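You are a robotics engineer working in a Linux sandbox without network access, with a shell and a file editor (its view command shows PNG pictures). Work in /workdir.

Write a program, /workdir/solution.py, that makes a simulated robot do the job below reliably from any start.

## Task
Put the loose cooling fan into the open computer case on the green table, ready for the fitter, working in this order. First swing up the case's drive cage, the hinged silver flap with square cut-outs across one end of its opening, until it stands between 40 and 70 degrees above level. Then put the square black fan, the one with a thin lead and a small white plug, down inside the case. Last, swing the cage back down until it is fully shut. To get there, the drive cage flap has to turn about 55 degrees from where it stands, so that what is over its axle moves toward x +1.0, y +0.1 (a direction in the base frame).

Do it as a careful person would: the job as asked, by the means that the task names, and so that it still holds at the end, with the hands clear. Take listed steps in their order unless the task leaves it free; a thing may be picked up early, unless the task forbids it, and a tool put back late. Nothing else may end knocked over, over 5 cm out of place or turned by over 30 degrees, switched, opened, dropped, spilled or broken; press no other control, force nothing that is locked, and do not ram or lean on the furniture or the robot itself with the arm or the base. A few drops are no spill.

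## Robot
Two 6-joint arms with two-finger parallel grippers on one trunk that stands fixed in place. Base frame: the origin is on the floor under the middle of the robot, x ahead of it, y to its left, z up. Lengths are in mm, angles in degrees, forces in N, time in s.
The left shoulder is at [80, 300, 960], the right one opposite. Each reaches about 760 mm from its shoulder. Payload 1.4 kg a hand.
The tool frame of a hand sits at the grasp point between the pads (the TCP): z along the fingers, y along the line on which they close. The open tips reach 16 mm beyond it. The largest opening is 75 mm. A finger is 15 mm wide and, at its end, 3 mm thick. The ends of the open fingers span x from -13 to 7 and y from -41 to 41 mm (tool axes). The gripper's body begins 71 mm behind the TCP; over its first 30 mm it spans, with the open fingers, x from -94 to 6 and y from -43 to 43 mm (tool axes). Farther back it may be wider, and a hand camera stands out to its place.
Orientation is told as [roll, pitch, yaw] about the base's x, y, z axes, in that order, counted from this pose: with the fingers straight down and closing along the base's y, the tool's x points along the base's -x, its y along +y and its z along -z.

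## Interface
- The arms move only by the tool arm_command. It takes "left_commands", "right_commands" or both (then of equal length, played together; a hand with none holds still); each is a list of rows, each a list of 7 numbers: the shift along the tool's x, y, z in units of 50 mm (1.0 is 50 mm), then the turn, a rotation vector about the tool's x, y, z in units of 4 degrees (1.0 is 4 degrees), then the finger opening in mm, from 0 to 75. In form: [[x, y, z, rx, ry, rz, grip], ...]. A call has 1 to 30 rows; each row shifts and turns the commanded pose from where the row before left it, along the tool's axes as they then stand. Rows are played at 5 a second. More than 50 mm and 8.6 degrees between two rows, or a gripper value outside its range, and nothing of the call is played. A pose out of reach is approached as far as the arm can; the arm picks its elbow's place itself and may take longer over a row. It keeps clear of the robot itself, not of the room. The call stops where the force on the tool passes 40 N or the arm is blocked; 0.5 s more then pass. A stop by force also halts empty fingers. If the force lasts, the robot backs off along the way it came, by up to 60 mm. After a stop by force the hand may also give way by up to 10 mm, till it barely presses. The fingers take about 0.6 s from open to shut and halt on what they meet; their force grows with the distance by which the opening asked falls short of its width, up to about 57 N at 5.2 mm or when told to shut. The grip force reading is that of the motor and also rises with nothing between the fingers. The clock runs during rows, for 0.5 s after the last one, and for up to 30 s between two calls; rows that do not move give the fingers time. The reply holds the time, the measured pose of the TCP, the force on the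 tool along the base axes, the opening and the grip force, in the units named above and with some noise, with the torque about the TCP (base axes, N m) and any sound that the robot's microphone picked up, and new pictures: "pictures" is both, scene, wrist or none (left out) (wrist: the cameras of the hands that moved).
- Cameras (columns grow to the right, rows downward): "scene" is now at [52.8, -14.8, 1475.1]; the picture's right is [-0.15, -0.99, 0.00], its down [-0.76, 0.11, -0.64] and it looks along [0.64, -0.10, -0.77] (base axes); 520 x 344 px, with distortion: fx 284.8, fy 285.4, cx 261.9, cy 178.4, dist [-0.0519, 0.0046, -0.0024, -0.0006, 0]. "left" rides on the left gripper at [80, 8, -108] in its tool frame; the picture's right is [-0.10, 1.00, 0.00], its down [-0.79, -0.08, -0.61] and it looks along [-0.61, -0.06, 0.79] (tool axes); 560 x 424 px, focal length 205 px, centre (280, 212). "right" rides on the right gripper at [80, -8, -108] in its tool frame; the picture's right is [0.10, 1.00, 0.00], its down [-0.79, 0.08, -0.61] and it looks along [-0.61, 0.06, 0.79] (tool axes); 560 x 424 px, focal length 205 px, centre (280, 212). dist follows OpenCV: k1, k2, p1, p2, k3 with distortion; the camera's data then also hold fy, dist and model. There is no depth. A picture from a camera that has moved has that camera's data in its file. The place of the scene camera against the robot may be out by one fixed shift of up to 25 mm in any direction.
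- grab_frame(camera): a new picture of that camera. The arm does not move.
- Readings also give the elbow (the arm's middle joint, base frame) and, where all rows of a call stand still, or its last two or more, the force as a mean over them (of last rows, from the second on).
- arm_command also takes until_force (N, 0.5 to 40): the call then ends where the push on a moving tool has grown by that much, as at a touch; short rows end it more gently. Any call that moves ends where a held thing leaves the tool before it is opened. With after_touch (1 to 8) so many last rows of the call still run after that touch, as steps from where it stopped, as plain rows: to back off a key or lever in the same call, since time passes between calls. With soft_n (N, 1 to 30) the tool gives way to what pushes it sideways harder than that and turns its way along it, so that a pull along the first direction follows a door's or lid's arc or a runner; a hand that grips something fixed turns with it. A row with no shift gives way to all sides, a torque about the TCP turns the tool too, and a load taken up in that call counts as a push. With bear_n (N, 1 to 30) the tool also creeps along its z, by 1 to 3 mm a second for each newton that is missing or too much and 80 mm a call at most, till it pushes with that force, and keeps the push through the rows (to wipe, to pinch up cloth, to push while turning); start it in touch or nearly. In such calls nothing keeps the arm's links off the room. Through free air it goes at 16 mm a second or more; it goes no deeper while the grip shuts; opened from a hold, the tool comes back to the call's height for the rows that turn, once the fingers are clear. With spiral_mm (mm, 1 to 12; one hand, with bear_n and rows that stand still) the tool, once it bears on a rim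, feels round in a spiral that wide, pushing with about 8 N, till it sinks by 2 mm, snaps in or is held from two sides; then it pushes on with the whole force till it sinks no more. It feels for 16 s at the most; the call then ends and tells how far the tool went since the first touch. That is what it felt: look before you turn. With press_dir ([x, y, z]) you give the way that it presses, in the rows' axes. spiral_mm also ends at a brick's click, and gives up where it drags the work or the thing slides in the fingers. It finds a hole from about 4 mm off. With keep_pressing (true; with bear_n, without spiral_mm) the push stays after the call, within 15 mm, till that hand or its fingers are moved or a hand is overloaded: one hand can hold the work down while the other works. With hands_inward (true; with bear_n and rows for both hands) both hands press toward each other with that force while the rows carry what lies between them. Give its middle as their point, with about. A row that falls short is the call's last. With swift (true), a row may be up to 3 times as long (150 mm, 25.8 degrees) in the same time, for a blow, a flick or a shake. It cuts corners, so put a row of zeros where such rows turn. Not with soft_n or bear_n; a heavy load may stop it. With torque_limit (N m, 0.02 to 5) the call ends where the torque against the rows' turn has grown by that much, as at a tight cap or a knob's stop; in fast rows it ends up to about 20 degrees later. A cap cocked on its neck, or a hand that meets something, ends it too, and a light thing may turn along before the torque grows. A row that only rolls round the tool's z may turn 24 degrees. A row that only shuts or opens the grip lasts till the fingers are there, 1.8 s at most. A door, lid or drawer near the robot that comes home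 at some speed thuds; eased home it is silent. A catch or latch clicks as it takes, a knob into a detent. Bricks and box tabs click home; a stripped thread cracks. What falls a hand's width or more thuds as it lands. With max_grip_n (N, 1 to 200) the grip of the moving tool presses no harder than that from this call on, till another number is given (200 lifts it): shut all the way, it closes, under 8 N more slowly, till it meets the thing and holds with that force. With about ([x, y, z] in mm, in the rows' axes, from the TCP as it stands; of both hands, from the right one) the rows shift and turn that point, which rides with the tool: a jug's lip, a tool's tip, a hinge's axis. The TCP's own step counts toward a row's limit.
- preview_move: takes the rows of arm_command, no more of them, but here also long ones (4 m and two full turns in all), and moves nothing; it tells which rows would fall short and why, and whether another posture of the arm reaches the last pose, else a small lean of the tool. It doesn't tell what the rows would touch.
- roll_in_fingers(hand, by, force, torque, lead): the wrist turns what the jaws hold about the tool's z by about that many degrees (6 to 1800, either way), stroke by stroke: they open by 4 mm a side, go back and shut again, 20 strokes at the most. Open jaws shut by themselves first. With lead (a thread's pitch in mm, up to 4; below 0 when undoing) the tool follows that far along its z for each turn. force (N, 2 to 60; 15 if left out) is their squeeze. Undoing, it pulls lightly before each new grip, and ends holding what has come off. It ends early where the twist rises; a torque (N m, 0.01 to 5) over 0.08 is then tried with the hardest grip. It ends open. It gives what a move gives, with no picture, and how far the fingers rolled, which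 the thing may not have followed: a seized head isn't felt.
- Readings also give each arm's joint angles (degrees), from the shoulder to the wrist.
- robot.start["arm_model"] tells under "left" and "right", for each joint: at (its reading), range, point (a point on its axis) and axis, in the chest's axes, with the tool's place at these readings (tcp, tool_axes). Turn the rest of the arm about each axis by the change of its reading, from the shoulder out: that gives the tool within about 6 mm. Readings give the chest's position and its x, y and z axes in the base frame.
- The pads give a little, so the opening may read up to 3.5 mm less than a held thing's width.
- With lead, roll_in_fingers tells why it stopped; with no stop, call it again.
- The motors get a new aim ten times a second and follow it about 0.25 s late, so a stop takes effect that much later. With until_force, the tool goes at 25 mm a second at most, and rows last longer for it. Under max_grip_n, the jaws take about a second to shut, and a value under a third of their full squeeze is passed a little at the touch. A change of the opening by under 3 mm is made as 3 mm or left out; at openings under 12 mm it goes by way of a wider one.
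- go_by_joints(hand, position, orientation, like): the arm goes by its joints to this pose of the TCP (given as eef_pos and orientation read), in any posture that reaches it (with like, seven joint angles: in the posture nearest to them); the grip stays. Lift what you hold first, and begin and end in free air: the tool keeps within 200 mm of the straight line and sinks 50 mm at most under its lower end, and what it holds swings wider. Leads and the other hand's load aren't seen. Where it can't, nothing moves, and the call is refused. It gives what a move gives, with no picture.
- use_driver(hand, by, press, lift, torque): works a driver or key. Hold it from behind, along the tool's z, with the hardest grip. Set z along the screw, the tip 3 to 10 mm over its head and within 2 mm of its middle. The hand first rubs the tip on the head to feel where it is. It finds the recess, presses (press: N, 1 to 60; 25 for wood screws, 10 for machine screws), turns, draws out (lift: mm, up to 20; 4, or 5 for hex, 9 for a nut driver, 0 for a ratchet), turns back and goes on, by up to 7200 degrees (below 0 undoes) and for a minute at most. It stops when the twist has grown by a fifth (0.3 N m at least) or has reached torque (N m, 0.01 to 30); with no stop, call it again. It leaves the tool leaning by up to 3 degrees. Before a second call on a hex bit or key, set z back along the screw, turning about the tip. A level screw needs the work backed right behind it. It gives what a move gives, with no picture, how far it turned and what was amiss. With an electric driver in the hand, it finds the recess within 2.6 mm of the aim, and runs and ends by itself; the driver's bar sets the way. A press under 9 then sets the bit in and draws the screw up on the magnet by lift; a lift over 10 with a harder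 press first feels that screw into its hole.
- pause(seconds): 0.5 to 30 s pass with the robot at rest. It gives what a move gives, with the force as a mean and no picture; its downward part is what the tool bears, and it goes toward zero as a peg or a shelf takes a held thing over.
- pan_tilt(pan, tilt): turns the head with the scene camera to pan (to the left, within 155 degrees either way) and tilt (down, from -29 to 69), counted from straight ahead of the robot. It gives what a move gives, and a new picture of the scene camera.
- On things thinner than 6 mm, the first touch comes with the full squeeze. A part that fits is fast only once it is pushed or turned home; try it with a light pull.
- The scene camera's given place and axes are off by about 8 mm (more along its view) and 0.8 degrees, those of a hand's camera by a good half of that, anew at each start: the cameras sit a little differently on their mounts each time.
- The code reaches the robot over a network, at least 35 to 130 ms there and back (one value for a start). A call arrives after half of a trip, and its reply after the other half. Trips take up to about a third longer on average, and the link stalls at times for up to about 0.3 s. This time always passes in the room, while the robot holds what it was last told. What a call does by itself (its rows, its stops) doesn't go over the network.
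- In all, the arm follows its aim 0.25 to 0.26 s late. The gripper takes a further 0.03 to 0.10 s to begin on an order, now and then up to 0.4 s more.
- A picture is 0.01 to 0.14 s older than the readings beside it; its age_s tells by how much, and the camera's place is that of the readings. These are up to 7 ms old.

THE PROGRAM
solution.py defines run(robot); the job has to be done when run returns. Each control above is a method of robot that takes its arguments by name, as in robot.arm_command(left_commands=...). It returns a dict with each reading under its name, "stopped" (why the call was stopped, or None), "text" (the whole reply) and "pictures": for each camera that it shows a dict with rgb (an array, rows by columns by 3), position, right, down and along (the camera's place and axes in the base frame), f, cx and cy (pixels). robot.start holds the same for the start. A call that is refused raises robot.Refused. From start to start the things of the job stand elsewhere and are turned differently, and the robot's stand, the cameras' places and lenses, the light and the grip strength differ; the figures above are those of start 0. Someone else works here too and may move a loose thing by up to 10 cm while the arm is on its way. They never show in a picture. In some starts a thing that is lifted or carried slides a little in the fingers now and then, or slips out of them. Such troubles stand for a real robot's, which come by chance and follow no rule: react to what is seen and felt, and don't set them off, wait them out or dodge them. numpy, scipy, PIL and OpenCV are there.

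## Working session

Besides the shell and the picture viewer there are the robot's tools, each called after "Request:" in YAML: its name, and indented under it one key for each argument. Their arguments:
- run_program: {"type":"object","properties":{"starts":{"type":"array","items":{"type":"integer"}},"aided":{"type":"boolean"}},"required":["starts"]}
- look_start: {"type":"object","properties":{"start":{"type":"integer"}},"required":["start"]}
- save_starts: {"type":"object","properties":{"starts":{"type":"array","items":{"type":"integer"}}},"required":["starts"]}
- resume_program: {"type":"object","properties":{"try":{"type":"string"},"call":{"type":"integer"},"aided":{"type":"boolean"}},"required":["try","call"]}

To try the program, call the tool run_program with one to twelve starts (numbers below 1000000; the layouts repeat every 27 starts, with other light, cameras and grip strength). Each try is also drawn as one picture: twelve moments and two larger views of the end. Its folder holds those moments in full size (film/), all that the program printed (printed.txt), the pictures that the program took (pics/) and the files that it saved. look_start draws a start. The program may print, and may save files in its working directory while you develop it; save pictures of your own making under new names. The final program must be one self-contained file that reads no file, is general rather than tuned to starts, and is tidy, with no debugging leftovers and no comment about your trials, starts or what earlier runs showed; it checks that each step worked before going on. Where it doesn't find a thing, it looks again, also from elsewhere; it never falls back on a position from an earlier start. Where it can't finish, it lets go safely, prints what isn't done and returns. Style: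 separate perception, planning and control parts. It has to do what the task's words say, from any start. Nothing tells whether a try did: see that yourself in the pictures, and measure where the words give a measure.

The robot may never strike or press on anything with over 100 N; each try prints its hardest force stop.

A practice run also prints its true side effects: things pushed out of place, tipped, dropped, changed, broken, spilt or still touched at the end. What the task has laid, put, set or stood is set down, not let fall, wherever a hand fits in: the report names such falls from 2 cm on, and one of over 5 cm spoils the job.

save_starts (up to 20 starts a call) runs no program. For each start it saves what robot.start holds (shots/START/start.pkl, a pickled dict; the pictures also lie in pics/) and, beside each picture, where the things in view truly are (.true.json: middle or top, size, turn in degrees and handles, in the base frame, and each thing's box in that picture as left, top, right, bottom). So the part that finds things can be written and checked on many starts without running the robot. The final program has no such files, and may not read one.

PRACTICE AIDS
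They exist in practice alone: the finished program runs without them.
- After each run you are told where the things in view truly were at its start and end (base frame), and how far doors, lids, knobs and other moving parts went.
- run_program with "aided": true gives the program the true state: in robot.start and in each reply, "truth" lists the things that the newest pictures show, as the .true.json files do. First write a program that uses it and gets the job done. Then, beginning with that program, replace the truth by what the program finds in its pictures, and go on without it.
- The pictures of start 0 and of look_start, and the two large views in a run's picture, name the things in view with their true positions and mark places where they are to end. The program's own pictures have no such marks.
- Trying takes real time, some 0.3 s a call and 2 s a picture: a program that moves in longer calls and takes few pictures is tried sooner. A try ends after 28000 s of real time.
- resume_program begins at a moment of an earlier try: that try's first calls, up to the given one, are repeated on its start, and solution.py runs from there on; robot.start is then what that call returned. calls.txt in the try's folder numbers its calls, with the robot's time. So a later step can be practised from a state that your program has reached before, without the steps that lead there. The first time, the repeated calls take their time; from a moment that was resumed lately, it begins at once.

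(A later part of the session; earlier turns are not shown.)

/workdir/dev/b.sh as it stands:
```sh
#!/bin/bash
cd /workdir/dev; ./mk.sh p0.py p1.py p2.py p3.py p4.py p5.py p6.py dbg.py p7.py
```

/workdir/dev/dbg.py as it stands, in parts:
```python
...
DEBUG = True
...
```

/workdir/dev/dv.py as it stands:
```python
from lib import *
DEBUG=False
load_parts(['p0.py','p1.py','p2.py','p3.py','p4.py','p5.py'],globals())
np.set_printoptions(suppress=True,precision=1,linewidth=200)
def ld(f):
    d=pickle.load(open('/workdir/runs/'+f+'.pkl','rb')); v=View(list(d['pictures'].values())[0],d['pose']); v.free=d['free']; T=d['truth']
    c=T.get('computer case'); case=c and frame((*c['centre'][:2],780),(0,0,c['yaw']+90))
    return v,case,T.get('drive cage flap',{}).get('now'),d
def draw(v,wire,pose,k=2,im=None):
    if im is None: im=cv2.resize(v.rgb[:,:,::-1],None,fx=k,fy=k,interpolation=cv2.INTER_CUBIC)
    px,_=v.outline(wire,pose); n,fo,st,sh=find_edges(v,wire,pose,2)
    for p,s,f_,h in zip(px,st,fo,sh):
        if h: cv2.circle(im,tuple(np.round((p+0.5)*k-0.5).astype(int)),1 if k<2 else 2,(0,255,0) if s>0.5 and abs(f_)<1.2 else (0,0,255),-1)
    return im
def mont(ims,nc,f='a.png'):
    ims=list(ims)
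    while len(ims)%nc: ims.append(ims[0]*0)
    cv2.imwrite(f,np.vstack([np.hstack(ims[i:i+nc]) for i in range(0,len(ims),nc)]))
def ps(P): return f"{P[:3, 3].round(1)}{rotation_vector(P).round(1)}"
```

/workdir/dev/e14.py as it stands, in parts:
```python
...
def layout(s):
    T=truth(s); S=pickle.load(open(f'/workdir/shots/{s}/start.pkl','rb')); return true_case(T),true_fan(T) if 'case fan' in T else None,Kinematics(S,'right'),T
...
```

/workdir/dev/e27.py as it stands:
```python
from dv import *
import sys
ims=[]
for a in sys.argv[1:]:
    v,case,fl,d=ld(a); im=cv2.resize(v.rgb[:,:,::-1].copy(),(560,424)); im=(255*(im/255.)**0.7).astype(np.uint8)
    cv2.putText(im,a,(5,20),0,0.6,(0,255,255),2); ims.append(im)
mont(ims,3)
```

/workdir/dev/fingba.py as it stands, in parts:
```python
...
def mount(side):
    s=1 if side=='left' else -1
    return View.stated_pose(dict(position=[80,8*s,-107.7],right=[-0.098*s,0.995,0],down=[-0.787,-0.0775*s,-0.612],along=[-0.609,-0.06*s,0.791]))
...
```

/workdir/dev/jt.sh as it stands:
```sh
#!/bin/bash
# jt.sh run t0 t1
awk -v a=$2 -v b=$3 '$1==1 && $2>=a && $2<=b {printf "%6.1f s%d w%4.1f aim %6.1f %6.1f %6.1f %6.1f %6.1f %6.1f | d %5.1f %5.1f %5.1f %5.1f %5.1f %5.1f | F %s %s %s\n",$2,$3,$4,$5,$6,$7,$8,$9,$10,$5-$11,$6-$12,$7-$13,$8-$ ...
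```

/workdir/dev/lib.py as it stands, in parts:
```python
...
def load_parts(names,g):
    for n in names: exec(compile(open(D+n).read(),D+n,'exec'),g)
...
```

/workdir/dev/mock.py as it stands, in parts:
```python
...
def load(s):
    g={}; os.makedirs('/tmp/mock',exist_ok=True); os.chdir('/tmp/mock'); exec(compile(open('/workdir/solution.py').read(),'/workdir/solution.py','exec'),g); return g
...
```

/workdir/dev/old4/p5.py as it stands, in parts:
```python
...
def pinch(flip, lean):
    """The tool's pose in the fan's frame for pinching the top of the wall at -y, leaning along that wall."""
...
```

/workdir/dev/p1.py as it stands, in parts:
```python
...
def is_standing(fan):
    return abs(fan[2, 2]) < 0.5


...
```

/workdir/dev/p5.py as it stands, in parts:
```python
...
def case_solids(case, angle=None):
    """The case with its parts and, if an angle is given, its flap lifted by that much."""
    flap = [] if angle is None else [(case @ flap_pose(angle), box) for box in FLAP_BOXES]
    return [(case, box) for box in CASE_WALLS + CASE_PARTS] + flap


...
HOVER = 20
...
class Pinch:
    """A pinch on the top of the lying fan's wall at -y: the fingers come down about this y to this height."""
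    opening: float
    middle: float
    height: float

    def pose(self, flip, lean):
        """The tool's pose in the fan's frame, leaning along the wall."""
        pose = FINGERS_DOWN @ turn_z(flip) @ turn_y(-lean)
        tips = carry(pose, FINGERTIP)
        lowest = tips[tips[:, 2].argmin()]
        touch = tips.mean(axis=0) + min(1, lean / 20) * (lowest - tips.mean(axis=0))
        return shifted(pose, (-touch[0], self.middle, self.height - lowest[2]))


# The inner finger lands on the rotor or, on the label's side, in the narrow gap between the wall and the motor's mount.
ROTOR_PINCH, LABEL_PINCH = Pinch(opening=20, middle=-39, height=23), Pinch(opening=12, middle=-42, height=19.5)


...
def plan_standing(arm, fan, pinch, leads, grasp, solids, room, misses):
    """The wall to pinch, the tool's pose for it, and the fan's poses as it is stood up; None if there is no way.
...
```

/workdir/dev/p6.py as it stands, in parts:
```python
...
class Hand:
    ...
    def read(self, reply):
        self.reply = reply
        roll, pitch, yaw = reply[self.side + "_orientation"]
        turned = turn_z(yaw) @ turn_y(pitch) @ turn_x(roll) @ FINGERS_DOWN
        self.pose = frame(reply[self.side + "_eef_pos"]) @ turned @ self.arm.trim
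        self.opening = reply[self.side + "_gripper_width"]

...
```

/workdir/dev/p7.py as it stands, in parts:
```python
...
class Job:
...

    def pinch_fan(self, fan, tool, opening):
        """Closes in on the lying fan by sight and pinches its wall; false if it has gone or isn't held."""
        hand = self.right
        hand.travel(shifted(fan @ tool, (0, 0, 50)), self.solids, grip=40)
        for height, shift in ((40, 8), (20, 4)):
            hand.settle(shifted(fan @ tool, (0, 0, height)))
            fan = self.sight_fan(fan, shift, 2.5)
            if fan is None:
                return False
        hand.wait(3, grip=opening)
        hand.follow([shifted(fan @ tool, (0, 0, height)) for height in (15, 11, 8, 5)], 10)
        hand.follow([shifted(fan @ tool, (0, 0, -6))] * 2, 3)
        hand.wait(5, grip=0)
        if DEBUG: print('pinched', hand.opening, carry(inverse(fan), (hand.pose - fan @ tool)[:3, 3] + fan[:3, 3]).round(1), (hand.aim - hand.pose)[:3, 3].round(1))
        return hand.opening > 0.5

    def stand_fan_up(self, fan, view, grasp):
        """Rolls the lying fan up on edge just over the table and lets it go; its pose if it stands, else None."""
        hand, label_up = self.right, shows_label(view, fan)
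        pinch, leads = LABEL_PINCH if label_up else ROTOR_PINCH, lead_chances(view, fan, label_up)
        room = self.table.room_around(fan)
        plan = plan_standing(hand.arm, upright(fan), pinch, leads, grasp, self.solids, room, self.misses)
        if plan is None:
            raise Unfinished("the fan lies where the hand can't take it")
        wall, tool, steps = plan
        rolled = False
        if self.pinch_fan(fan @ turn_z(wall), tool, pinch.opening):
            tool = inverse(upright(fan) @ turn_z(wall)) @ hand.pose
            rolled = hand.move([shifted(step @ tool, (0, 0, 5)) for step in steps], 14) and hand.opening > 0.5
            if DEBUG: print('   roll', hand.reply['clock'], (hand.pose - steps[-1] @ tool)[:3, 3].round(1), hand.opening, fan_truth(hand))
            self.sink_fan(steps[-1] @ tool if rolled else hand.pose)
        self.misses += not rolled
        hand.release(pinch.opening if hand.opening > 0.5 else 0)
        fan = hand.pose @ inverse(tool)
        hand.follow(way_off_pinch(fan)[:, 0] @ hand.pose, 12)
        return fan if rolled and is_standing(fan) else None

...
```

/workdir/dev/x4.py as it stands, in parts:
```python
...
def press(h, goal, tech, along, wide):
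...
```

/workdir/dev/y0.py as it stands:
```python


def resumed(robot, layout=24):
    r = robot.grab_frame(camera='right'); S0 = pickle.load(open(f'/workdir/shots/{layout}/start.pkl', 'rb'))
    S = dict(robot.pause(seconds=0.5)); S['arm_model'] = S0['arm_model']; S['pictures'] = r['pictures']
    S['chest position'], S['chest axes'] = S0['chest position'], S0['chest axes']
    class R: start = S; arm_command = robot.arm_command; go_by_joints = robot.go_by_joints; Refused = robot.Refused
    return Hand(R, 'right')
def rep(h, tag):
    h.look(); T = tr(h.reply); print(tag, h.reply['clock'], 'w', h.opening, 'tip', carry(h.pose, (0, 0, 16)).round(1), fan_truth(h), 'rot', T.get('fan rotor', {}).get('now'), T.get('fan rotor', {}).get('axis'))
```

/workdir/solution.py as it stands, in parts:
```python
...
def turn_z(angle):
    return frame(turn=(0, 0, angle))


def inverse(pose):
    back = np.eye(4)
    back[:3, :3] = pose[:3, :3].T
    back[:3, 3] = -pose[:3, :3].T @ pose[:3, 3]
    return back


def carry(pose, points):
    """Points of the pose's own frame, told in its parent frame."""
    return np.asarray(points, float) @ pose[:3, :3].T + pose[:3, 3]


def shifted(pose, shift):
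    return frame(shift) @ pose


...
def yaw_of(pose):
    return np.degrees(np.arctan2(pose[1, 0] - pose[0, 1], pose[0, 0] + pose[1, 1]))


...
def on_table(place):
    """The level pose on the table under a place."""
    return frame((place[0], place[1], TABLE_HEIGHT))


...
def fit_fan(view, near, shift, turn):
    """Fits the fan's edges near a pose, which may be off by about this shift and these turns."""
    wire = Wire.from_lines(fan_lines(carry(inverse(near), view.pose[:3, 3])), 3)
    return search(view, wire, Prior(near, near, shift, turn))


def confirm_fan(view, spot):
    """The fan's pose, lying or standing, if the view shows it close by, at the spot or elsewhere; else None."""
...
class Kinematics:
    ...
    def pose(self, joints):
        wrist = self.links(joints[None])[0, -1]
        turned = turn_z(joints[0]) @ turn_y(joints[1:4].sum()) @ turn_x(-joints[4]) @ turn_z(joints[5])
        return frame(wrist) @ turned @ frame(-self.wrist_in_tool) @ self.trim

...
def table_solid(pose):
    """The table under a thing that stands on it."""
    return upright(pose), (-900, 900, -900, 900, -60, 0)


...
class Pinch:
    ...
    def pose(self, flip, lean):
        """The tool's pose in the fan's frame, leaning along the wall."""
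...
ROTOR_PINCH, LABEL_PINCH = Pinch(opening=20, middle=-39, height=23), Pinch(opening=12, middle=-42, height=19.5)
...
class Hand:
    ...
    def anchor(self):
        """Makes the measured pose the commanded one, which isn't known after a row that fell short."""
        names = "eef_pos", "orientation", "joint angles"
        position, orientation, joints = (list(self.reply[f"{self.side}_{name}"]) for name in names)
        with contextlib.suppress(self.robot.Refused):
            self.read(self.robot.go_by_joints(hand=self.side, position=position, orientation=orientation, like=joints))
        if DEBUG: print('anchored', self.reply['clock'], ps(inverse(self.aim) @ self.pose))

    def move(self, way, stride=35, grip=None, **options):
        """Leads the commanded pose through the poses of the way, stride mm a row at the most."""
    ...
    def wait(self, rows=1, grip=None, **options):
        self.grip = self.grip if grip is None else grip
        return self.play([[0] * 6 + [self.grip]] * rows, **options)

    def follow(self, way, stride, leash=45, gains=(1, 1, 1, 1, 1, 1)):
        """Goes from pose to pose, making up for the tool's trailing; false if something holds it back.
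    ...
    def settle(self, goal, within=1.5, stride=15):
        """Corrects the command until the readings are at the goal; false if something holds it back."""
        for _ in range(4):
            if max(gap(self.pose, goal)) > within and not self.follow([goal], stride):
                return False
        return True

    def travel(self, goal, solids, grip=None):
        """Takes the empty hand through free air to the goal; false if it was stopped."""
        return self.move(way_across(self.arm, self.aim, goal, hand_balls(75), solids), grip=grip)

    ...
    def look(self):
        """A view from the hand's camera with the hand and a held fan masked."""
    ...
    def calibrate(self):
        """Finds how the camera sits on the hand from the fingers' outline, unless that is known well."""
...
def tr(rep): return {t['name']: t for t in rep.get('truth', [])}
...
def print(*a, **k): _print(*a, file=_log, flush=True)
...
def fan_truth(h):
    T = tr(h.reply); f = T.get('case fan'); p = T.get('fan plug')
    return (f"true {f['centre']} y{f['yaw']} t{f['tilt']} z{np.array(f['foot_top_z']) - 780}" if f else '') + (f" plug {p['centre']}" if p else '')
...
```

```bash
cd /workdir/dev; ./jt.sh 044_start24 197 235 | cut -c1-130; grep -n "fan fit" ../runs/044_start24/log.txt | head -6 | cut -c1-60; python3 e27.py 044_start24/v06 044_start24/v07 044_start24/v08 
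```

```text
 197.4 s0 w 1.4 aim  -20.7   61.2   89.2  -63.2   56.9   92.0 | d  -0.2   0.7  -1.1  -0.7   0.4   0.4 | F -2.7 1.2 2.7
 198.3 s0 w 1.4 aim  -20.6   62.4   88.7  -63.6   56.9   91.9 | d  -0.4   0.8  -1.1  -0.4   0.5   0.2 | F -5.6 0.9 5.2
 199.3 s0 w 1.4 aim  -20.7   63.4   88.3  -63.8   57.0   91.8 | d  -0.3   0.9  -0.8   0.9   0.2   0.0 | F -2.8 1.9 3.6
 200.0 s0 w 1.4 aim  -20.4   62.5   89.1  -64.7   56.8   91.8 | d  -0.0   0.1   0.0  -0.1  -0.1  -0.0 | F 2.4 -0.1 -1.3
 201.8 s0 w12.4 aim  -20.4   62.5   89.1  -64.7   56.8   91.8 | d  -0.1   0.3   0.2   1.1  -0.2  -0.6 | F 1.1 -0.2 -0.1
 202.7 s0 w12.4 aim  -21.9   62.2   88.8  -64.2   58.3   92.0 | d  -0.6  -0.0  -0.0   1.2   0.3  -0.6 | F 0.7 2.0 -0.7
 203.7 s0 w12.4 aim  -24.5   61.3   88.1  -63.3   60.9   92.2 | d  -0.5  -0.7  -0.6   1.0   0.4  -0.5 | F -2.1 2.0 0.6
 205.0 s0 w12.4 aim  -25.2   55.1   89.1  -59.7   61.8   92.7 | d  -0.4  -1.4   0.2  -0.1   0.3  -0.0 | F 3.1 0.3 -2.6
 209.7 s0 w74.5 aim   -8.9   38.8   61.3   45.5   -2.5    3.9 | d   0.1  -0.7  -0.4  -0.2  -0.4  -0.5 | F 3.8 -1.2 -2.2
 210.4 s0 w74.5 aim   -8.9   38.8   61.3   45.5   -2.5    3.9 | d   0.1  -0.7  -0.3  -0.2  -0.4  -0.5 | F 0.6 -0.4 -1.6
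 214.0 s0 w74.5 aim   -9.0   39.5   61.6   45.7   -2.2    4.4 | d   0.1   0.0  -0.1  -0.1  -0.2  -0.0 | F -1.2 -0.1 -0.9
 215.8 s0 w61.6 aim   -9.0   39.5   61.6   45.7   -2.2    4.4 | d   0.2   0.0  -0.2   0.0  -0.4   0.0 | F 1.7 -0.4 -0.2
 217.3 s0 w61.6 aim   -9.0   38.3   55.5   52.9   -2.2    4.4 | d   0.0  -0.8  -1.1   0.4  -0.3   0.0 | F -0.6 -0.3 -2.7
 219.1 s0 w44.6 aim   -8.9   33.4   51.3   63.5   -2.0    4.5 | d   0.1  -1.2  -0.5  -0.1  -0.2   0.1 | F -0.4 0.4 -2.6
 219.9 s0 w44.6 aim   -8.9   33.4   51.3   63.5   -2.0    4.5 | d   0.1  -1.1  -0.6   0.1  -0.2   0.1 | F 0.5 -0.6 -3.9
 222.1 s0 w74.5 aim  -27.2   12.5   71.4   86.1    0.4   -2.2 | d  -0.4  -0.4  -0.8   0.9   0.1  -0.5 | F 6.4 -2.5 1.6
 229.8 s0 w74.5 aim   -9.1   53.2   30.6   77.7   -0.4    1.3 | d   0.1   0.8  -1.2   0.2  -0.5  -0.1 | F -6.8 -0.2 -3.2
 230.5 s0 w74.5 aim   -9.1   53.2   30.6   77.7   -0.4    1.3 | d   0.1   0.8  -1.2   0.3  -0.5  -0.1 | F -8.1 0.8 -2.4
15:  fan fit 4 0.76 240 [ 605.7 -205.1  786.1][-3.6 -2.4 89.
24:  fan fit 5 0.83 216 [ 599.4 -201.4  789.1][ -6.5  -0.8 1
25:  fan fit 6 0.81 207 [ 598.5 -201.9  789.2][ -6.5  -1.  1
29:  fan fit 7 0.13 216 [ 622.4 -338.2  846.9][ -20.2 -122. 
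36:  fan fit 10 0.34 222 [ 602.8 -479.4  796.1][ -0.7  -0.6 
37:  fan fit 10 0.42 78 [ 478.6 -430.9  781.4][-0.  -0.7 88.
```

View /workdir/dev/a.png

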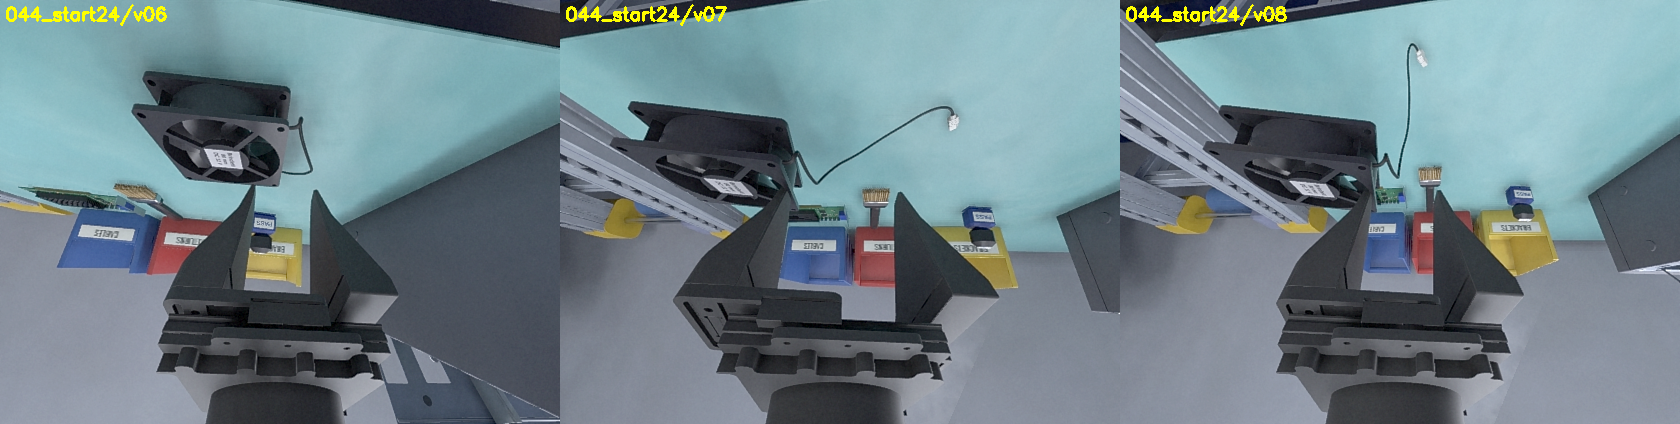

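```bash
cd /workdir/dev; cat > y2.py <<'E'
def run(robot):
    h = resumed(robot); h.anchor(); h.calibrate()
    peek = h.pose
    solids = [table_solid(on_table((0, 0)))]
    for flip, lean, dx, z in ((0, 25, 0, 1.5), (180, 35, 0, 1.5), (180, 45, 0, 1.5), (0, 45, 0, 1.5), (180, 25, 4, 1.5), (0, 35, -4, 1.5), (180, 35, -4, 0), (0, 35, 4, 0), (180, 35, 0, -2), (0, 45, 0, -2)):
        h.travel(peek, solids, grip=75)
        fan = confirm_fan(h.look(), on_table((600, -205)))
        if fan is None: return
        fan = fan @ turn_z(flip - 90 * round(yaw_of(fan) / 90))
        tool = shifted(LABEL_PINCH.pose(flip, lean), (dx, 0, 0))
        h.travel(shifted(fan @ tool, (0, 0, 50)), solids, grip=40)
        for height, shift in ((40, 8), (20, 4)):
            h.settle(shifted(fan @ tool, (0, 0, height)))
            fan = fit_fan(h.look(), fan, shift, 2.5).pose
        h.wait(3, grip=12)
        h.follow([shifted(fan @ tool, (0, 0, height)) for height in (15, 11, 8, 5, z + 1, z)], 5)
        def tips(tag):
            f = fit_fan(h.look(), fan, 3, 1.5)
            print(tag, len(_views), 'w', h.opening, 'tip', carry(inverse(fan) @ h.pose, (6, 0, 16)).round(1), 'seen', carry(inverse(f.pose) @ h.pose, (6, 0, 16)).round(1), round(f.share, 2), fan_truth(h).split('plug')[0][26:], tr(h.reply)['fan rotor']['now'])
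        print('case', flip, lean, dx, z); tips(' pressed')
        h.wait(5, grip=0); tips(' shut')
        p = h.pose
        h.move([shifted(p, (0, 0, 25))], 10); tips(' up')
        h.move([shifted(p, (0, 0, 0))], 10); h.wait(5, grip=12)
        h.move([shifted(p, (0, 0, 40))], 15); tips(' off')
E
./b.sh; cat y0.py y2.py >> ../solution.py
```

```text
(no output)
```

Request:
resume_program:
  try: "037_start24"
  call: 79
  aided: true

```text
start 24: the program ran to its end; ended at 551 s after 256 calls; force stops 0; side effects: none; picture: runs/045_start24/film.png
truly, at the start (base frame, mm): drive cage flap middle [770.0, 144.0, 932.0], turned to -0.0 degrees (shut 0.0, open 95.0); case fan middle [630.0, -125.0, 792.0], turned 68.0 degrees; computer case middle [681.0, 169.0, 860.0], turned -93.0 degrees; power supply fan rotor middle [521.0, 299.0, 883.0], turned to 0.0 degrees (shut 0.0, open 360.0); fan plug middle [620.0, -254.0, 782.0], turned 180.0 degrees; card slot cover middle [503.0, 68.0, 841.0], turned -93.0 degrees; processor fan rotor middle [609.0, 152.0, 844.0], turned to -0.0 degrees (shut 0.0, open 360.0); fan rotor middle [630.0, -125.0, 794.0], turned to -0.0 degrees (shut 0.0, open 360.0); fan lead middle [677.0, -204.0, 782.0]; low-profile memory module middle [682.0, 149.0, 805.0], turned -93.0 degrees; kitchen scale middle [680.0, 470.0, 789.0], turned -90.0 degrees; dust brush middle [827.0, -360.0, 786.0], turned -180.0 degrees
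truly, at the end (base frame, mm): drive cage flap middle [792.0, 143.0, 984.0], turned to 55.5 degrees (shut 0.0, open 95.0); case fan middle [588.0, -210.0, 794.0], turned 6.0 degrees; computer case middle [681.0, 169.0, 860.0], turned -93.0 degrees; fan rotor middle [588.0, -210.0, 792.0], turned to 312.3 degrees (shut 0.0, open 360.0); fan plug middle [619.0, -262.0, 783.0], turned -126.0 degrees; fan lead middle [602.0, -186.0, 791.0]; pass stamp middle [830.0, -180.0, 815.0], turned -100.0 degrees; dust brush middle [827.0, -360.0, 786.0], turned -180.0 degrees; card slot cover middle [503.0, 68.0, 841.0], turned -93.0 degrees; power supply fan rotor middle [521.0, 299.0, 883.0], turned to 0.0 degrees (shut 0.0, open 360.0); top grey drawer cabinet drawer middle [678.0, -380.0, 537.0], slid to 0.0 (shut 0.0, open 315.0); graphics card middle [842.0, -492.0, 787.0], turned -180.0 degrees; top blue drawer cabinet drawer middle [678.0, -40.0, 537.0], slid to 0.0 (shut 0.0, open 315.0); processor fan rotor middle [609.0, 152.0, 844.0], turned to 0.0 degrees (shut 0.0, open 360.0); kitchen scale tare button middle [594.0, 415.0, 799.0], slid to -0.0 (shut 0.0, open 2.0); low-profile memory module middle [682.0, 149.0, 805.0], turned -93.0 degrees
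truly, parts that move: drive cage flap turns from 0 (shut) to 95 (open) degrees: -0 at the start, -0 to 55.5 on the way, 55.5 at the end; power supply fan rotor turns from 0 (shut) to 360 (open) degrees: 0 at the start, 0 to 0 on the way, 0 at the end; processor fan rotor turns from 0 (shut) to 360 (open) degrees: -0 at the start, -0 to -0 on the way, 0 at the end; fan rotor turns from 0 (shut) to 360 (open) degrees: -0 at the start, -5.1 to 312.3 on the way, 312.3 at the end; top grey drawer cabinet drawer slides from 0 (shut) to 315 (open) mm: 0 at the start, 0 to 0 on the way, 0 at the end; kitchen scale tare button slides from 0 (shut) to 2 (open) mm: -0 at the start, -0 to -0 on the way, -0 at the end; top blue drawer cabinet drawer slides from 0 (shut) to 315 (open) mm: 0 at the start, 0 to 0 on the way, 0 at the end; second grey drawer cabinet drawer slides from 0 (shut) to 315 (open) mm: 0 at the start, 0 to 0 on the way, 0 at the end
```

```bash
cd /workdir/runs; grep "case\|pressed\|shut\| up\| off" 045_start24/log.txt | cut -c1-120
```

```text
case 0 25 0 1.5
 pressed 4 w 11.9 tip [ -1.3 -42.4  19.1] seen [  0.1 -40.1  20. ] 0.76 ] y1.0 t178 z[ 0. 28.]  -5.1
 shut 5 w 1.4 tip [ -1.1 -42.4  19.1] seen [ -0.1 -38.9  20.3] 0.76 ] y2.0 t178 z[ 0. 28.]  -4.7
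 up 6 w 1.4 tip [ -6.6 -41.9  29.5] seen [ -0.6 -39.2  20.9] 0.76 ] y2.0 t179 z[ 9. 37.]  -4.7
 off 7 w 12.4 tip [ -2.8 -42.7  49.4] seen [ -2.5 -39.3  49.8] 0.8 ] y2.0 t178 z[ 0. 28.]  8.0
case 180 35 0 1.5
 pressed 11 w 11.9 tip [ -0.  -42.4  23. ] seen [ -0.7 -43.8  25. ] 0.8 ] y2.0 t176 z[ 0. 30.] 8.1
 shut 12 w 0.0 tip [ -1.2 -41.6  23.2] seen [ -1.7 -44.6  24.5] 0.81 ] y2.0 t178 z[ 0. 28.] 8.0
 up 13 w 0.0 tip [  2.7 -40.7  35.7] seen [  3.3 -43.   35.8] 0.82 ] y2.0 t178 z[ 0. 28.] 8.0
 off 14 w 11.9 tip [  0.2 -41.4  53.3] seen [  1.4 -43.1  53.5] 0.84 ] y2.0 t178 z[ 0. 28.] 8.0
case 180 45 0 1.5
 pressed 18 w 11.9 tip [ -4.1 -43.1  23.4] seen [ -5.  -44.8  25.3] 0.77 ] y2.0 t177 z[ 0. 29.] 8.1
 shut 19 w 0.0 tip [ -4.1 -42.4  21.5] seen [ -4.6 -45.5  22.6] 0.78 ] y2.0 t178 z[ 0. 28.] 8.1
 up 20 w 0.0 tip [ -0.7 -41.2  36. ] seen [ -0.4 -43.9  36.2] 0.8 ] y2.0 t178 z[ 0. 28.] 8.1
 off 21 w 11.9 tip [ -2.1 -41.   50.8] seen [ -0.7 -43.3  50.9] 0.82 ] y2.0 t178 z[ 0. 28.] 8.1
case 0 45 0 1.5
 pressed 25 w 11.9 tip [ -1.  -41.3  19.7] seen [ -0.  -39.8  20. ] 0.74 ] y2.0 t178 z[ 0. 28.]  8.0
 shut 26 w 1.4 tip [ -0.6 -41.6  19.9] seen [ -0.2 -39.1  20.1] 0.76 ] y2.0 t179 z[ 0. 28.]  7.0
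 up 27 w 1.4 tip [ -7.8 -43.   29.8] seen [-13.3 -47.9  23.9] 0.66 ] y3.0 t178 z[ 8. 36.]  7.0
 off 28 w 12.4 tip [ -1.3 -42.3  52. ] seen [  0.1 -39.2  51.1] 0.78 ] y3.0 t178 z[ 0. 28.]  6.9
case 180 25 4 1.5
 pressed 32 w 11.9 tip [  2.1 -42.1  23.7] seen [  1.3 -44.8  24.9] 0.85 ] y2.0 t178 z[ 0. 28.] 6.9
 shut 33 w 0.0 tip [  2.2 -41.7  23.4] seen [  1.3 -44.2  24.5] 0.84 ] y3.0 t179 z[ 0. 28.] 7.1
 up 34 w 0.0 tip [  4.7 -41.1  38.4] seen [  4.9 -43.   38.5] 0.86 ] y3.0 t179 z[ 0. 28.] 7.1
 off 35 w 11.9 tip [  4.5 -40.5  51.5] seen [  5.2 -42.4  51.5] 0.85 ] y3.0 t179 z[ 0. 28.] 7.1
case 0 35 -4 1.5
 pressed 39 w 11.6 tip [ -4.8 -41.8  19.8] seen [ -3.8 -40.1  19.7] 0.79 ] y3.0 t179 z[ 0. 28.]  7.2
 shut 40 w 1.4 tip [ -4.8 -41.6  19.7] seen [ -4.1 -39.   20.2] 0.76 ] y3.0 t178 z[ 0. 28.]  2.0
 up 41 w 1.4 tip [-12.  -43.5  30.3] seen [-15.2 -46.5  26.4] 0.63 ] y3.0 t179 z[10. 36.]  2.0
 off 42 w 12.4 tip [ -6.4 -42.6  50.6] seen [ -5.7 -39.1  50.1] 0.79 ] y3.0 t178 z[ 0. 28.]  1.9
case 180 35 -4 0
 pressed 46 w 11.9 tip [ -7.  -43.1  22.6] seen [ -7.6 -44.8  25. ] 0.8 ] y3.0 t176 z[ 0. 30.] 2.2
 shut 47 w 0.0 tip [ -7.7 -40.7  22.6] seen [ -9.6 -40.5  16.7] 0.43 ] y3.0 t168 z[ 0. 41.] 2.2
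 up 48 w 0.0 tip [ -4.3 -38.4  36.3] seen [ -3.9 -40.2  36.1] 0.83 ] y3.0 t179 z[ 0. 28.] 2.2
 off 49 w 11.9 tip [ -6.5 -38.8  49.3] seen [ -5.6 -40.2  49.3] 0.86 ] y3.0 t179 z[ 0. 28.] 2.2
case 0 35 4 0
 pressed 53 w 11.9 tip [  4.2 -41.7  19.1] seen [  5.5 -41.1  19.8] 0.78 ] y3.0 t178 z[ 0. 28.]  1.9
 shut 54 w 1.4 tip [  5.1 -41.5  19.3] seen [  5.8 -38.9  19.7] 0.76 ] y4.0 t178 z[ 0. 28.]  2.2
 up 55 w 1.4 tip [ -2.5 -42.7  29.4] seen [ -4.5 -46.6  25.3] 0.61 ] y4.0 t179 z[ 9. 36.]  2.2
 off 56 w 12.4 tip [  3.2 -42.3  49.4] seen [  3.4 -39.3  48.4] 0.8 ] y4.0 t179 z[ 0. 28.]  2.3
case 180 35 0 -2
 pressed 60 w 11.9 tip [ -0.7 -42.2  18.6] seen [ -1.5 -43.5  19.6] 0.8 ] y4.0 t179 z[ 0. 28.] 2.4
 shut 61 w 1.4 tip [ -1.3 -42.5  18.3] seen [ -1.6 -38.9  19.2] 0.8 ] y4.0 t179 z[ 0. 28.] 2.7
 up 62 w 1.4 tip [  6.5 -39.8  26.1] seen [ -1.4 -38.9  19.3] 0.79 ] y4.0 t179 z[ 6. 34.] 2.7
 off 63 w 12.4 tip [ -0.9 -42.2  49.6] seen [  1.1 -38.1  49.7] 0.85 ] y5.0 t179 z[ 0. 28.] 3.0
case 0 45 0 -2
 pressed 67 w 11.9 tip [  1.7 -41.7  19.5] seen [  3.2 -41.5  19.9] 0.76 ] y5.0 t179 z[ 0. 28.]  -0.8
 shut 68 w 1.4 tip [  1.6 -41.5  19. ] seen [  2.9 -39.1  19.7] 0.78 ] y5.0 t179 z[ 0. 27.]  -0.3
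 up 69 w 1.4 tip [ -4.3 -42.5  29.6] seen [-10.3 -46.   23.3] 0.65 ] y5.0 t179 z[ 9. 35.]  -0.3
 off 70 w 12.4 tip [  1.  -42.5  50.3] seen [  2.6 -42.6  49. ] 0.77 ] y6.0 t179 z[ 0. 28.]  312.3
```

```bash
cd /workdir/dev; python3 - <<'E'
def sub(f,a,b,n=1):
    s=open(f).read(); assert s.count(a)>=1,(f,a); open(f,'w').write(s.replace(a,b))
sub('p5.py','''    """A pinch on the top of the lying fan's wall at -y: the fingers come down about this y to this height."""
    opening: float
    middle: float
    height: float
''','''    """A pinch on the top of the lying fan's wall at -y.

    The open fingers come down around the y of middle till their tips are at the height, and are told to go on by press.
    """
    opening: float
    middle: float
    height: float
    press: float
''')
sub('p5.py','''# The inner finger lands on the rotor or, on the label's side, in the narrow gap between the wall and the motor's mount.
ROTOR_PINCH, LABEL_PINCH = Pinch(opening=20, middle=-39, height=23), Pinch(opening=12, middle=-42, height=19.5)
''','''# The inner finger bears on the rotor. On the label's side it has only a narrow gap, and would jam in it if pressed.
ROTOR_PINCH = Pinch(opening=20, middle=-39, height=23, press=6)
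LABEL_PINCH = Pinch(opening=12, middle=-40.5, height=19.5, press=-1)
''')
sub('p7.py','def pinch_fan(self, fan, tool, opening):','def pinch_fan(self, fan, tool, pinch):')
sub('p7.py','hand.wait(3, grip=opening)','hand.wait(3, grip=pinch.opening)')
sub('p7.py','(0, 0, -6))] * 2, 3)','(0, 0, -pinch.press))] * 2, 3)')
sub('p7.py','tool, pinch.opening):','tool, pinch):')
E
cat > e45.py <<'E'
from e14 import *
load_parts(['p3.py'],globals()); DEBUG=False
import e14
cache=pickle.load(open('holds.pkl','rb')); rng=np.random.default_rng(1); n=0; res=[]
for s in range(27):
    C,F0,K,T=layout(s); g=cache[s]
    edge=T.get('top blue drawer cabinet drawer',T.get('top grey drawer cabinet drawer'))
    for k in range(5):
        while True:
            a=rng.uniform(0,2*np.pi); d=rng.uniform(50,100); F=shifted(F0,(d*np.cos(a),d*np.sin(a),0))@turn_z(rng.uniform(-30,30))
            loc=carry(inverse(C),F[:3,3])
            if loc[1]<-188-62 and loc[0]>-200: break
        room=lambda p: np.where(carry(inverse(C),np.column_stack([p,p[:,0]*0]))[:,0]>min(-120,loc[0]-1),80,40)
        steps=0; pl=True
        while steps<4:
            pl=plan_standing(K,F,ROTOR_PINCH,{0:1,90:0,180:0,270:0},g,case_solids(C,57)+[table_solid(F)],room,0); steps+=1
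            if pl is None or is_standing(pl[2][-1]): break
            F=shifted(pl[2][-1]@turn_z(-pl[0]),(0,0,-HOVER))
        res.append(steps if pl else 0)
        if pl is None or steps>2: print(s,'steps',steps,'ok' if pl else 'NONE',loc.round(),F[:2,3].round(),'dist',np.linalg.norm((F[:3,3]-K.root)[:2]).round())
print(np.bincount(res))
E
time python3 e45.py
```

```text
12 steps 1 NONE [ 130. -327.    0.] [ 755. -204.] dist 702.0
14 steps 4 ok [-186. -299.    0.] [ 449. -287.] dist 389.0
15 steps 4 ok [-199. -346.    0.] [ 436. -264.] dist 378.0
18 steps 1 NONE [  42. -272.    0.] [ 727. -140.] dist 686.0
20 steps 1 NONE [  77. -371.    0.] [ 762. -289.] dist 702.0
23 steps 1 NONE [  95. -475.    0.] [ 762. -360.] dist 704.0
[  4 117  12   0   2]
real	0m38.815s
user	0m38.343s
sys	0m0.584s
```

```bash
cd /workdir/dev; ls; wc -l p*.py dbg.py; cat fin.py; cat b.sh
```

```text
a.png
avg.py
b.png
b.sh
ba.pkl
ba.py
base.py
casefit.py
dbg.py
dv.py
e1.py
e10.py
e11.py
e12.py
e13.py
e14.py
e15.py
e16.py
e17.py
e18.py
e19.py
e2.py
e20.py
e21.py
e22.py
e23.py
e24.py
e25.py
e26.py
e27.py
e28.py
e29.py
e3.py
e30.py
e31.py
e32.py
e33.py
e34.py
e35.py
e36.py
e37.py
e38.py
e39.py
e4.py
e40.py
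e41.py
e42.py
e43.py
e44.py
e45.py
e5.py
e6.py
e7.py
e8.py
e9.py
fanfit.py
fanviews.pkl
fin.py
fing.py
fingba.py
geo.py
hand.py
holds.pkl
jt.sh
kin.py
lib.py
log.txt
m0.png
m1.png
m2.png
mk.sh
mock.py
mockpatch.py
mont.py
old
old2
old3
old4
p0.py
p1.py
p2.py
p3.py
p4.py
p5.py
p6.py
p7.py
plot.py
pnp1.py
poses.pkl
ref.pkl
show.py
sm.sh
sweep.py
t1.py
t10.py
t11.py
t12.py
t2.py
t3.py
t4.py
t5.py
t6.py
t7.py
t8.py
t9.py
tab.py
x1.py
x2.py
x3.py
x4.py
x5.py
x6.py
x7.py
x8.py
y0.py
y1.py
y2.py
y3.py
y4.py
zoom.py
  104 p0.py
  134 p1.py
  215 p2.py
  165 p3.py
  109 p4.py
  337 p5.py
  132 p6.py
  358 p7.py
   16 plot.py
   16 pnp1.py
   46 dbg.py
 1632 total
import re
parts=[open(f'/workdir/dev/p{i}.py').read() for i in range(8)]
parts=['\n'.join(l for l in p.split('\n') if 'if DEBUG' not in l).strip('\n') for p in parts]
s='\n\n\n'.join(parts)+'\n'
open('/workdir/solution.py','w').write(s)
assert 'DEBUG' not in s
for i,l in enumerate(s.split('\n'),1):
    if len(l)>120: print('long',i,len(l))
names=set(re.findall(r'^\s*(?:def|class) (\w+)',s,re.M))|set(re.findall(r'^([A-Z_]+)\b.*=',s,re.M))
for n in sorted(names):
    if len(re.findall(r'\b'+n+r'\b',s))<2: print('unused',n)
print(len(s.split('\n')),'lines')
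#!/bin/bash
cd /workdir/dev; ./mk.sh p0.py p1.py p2.py p3.py p4.py p5.py p6.py dbg.py p7.py
```

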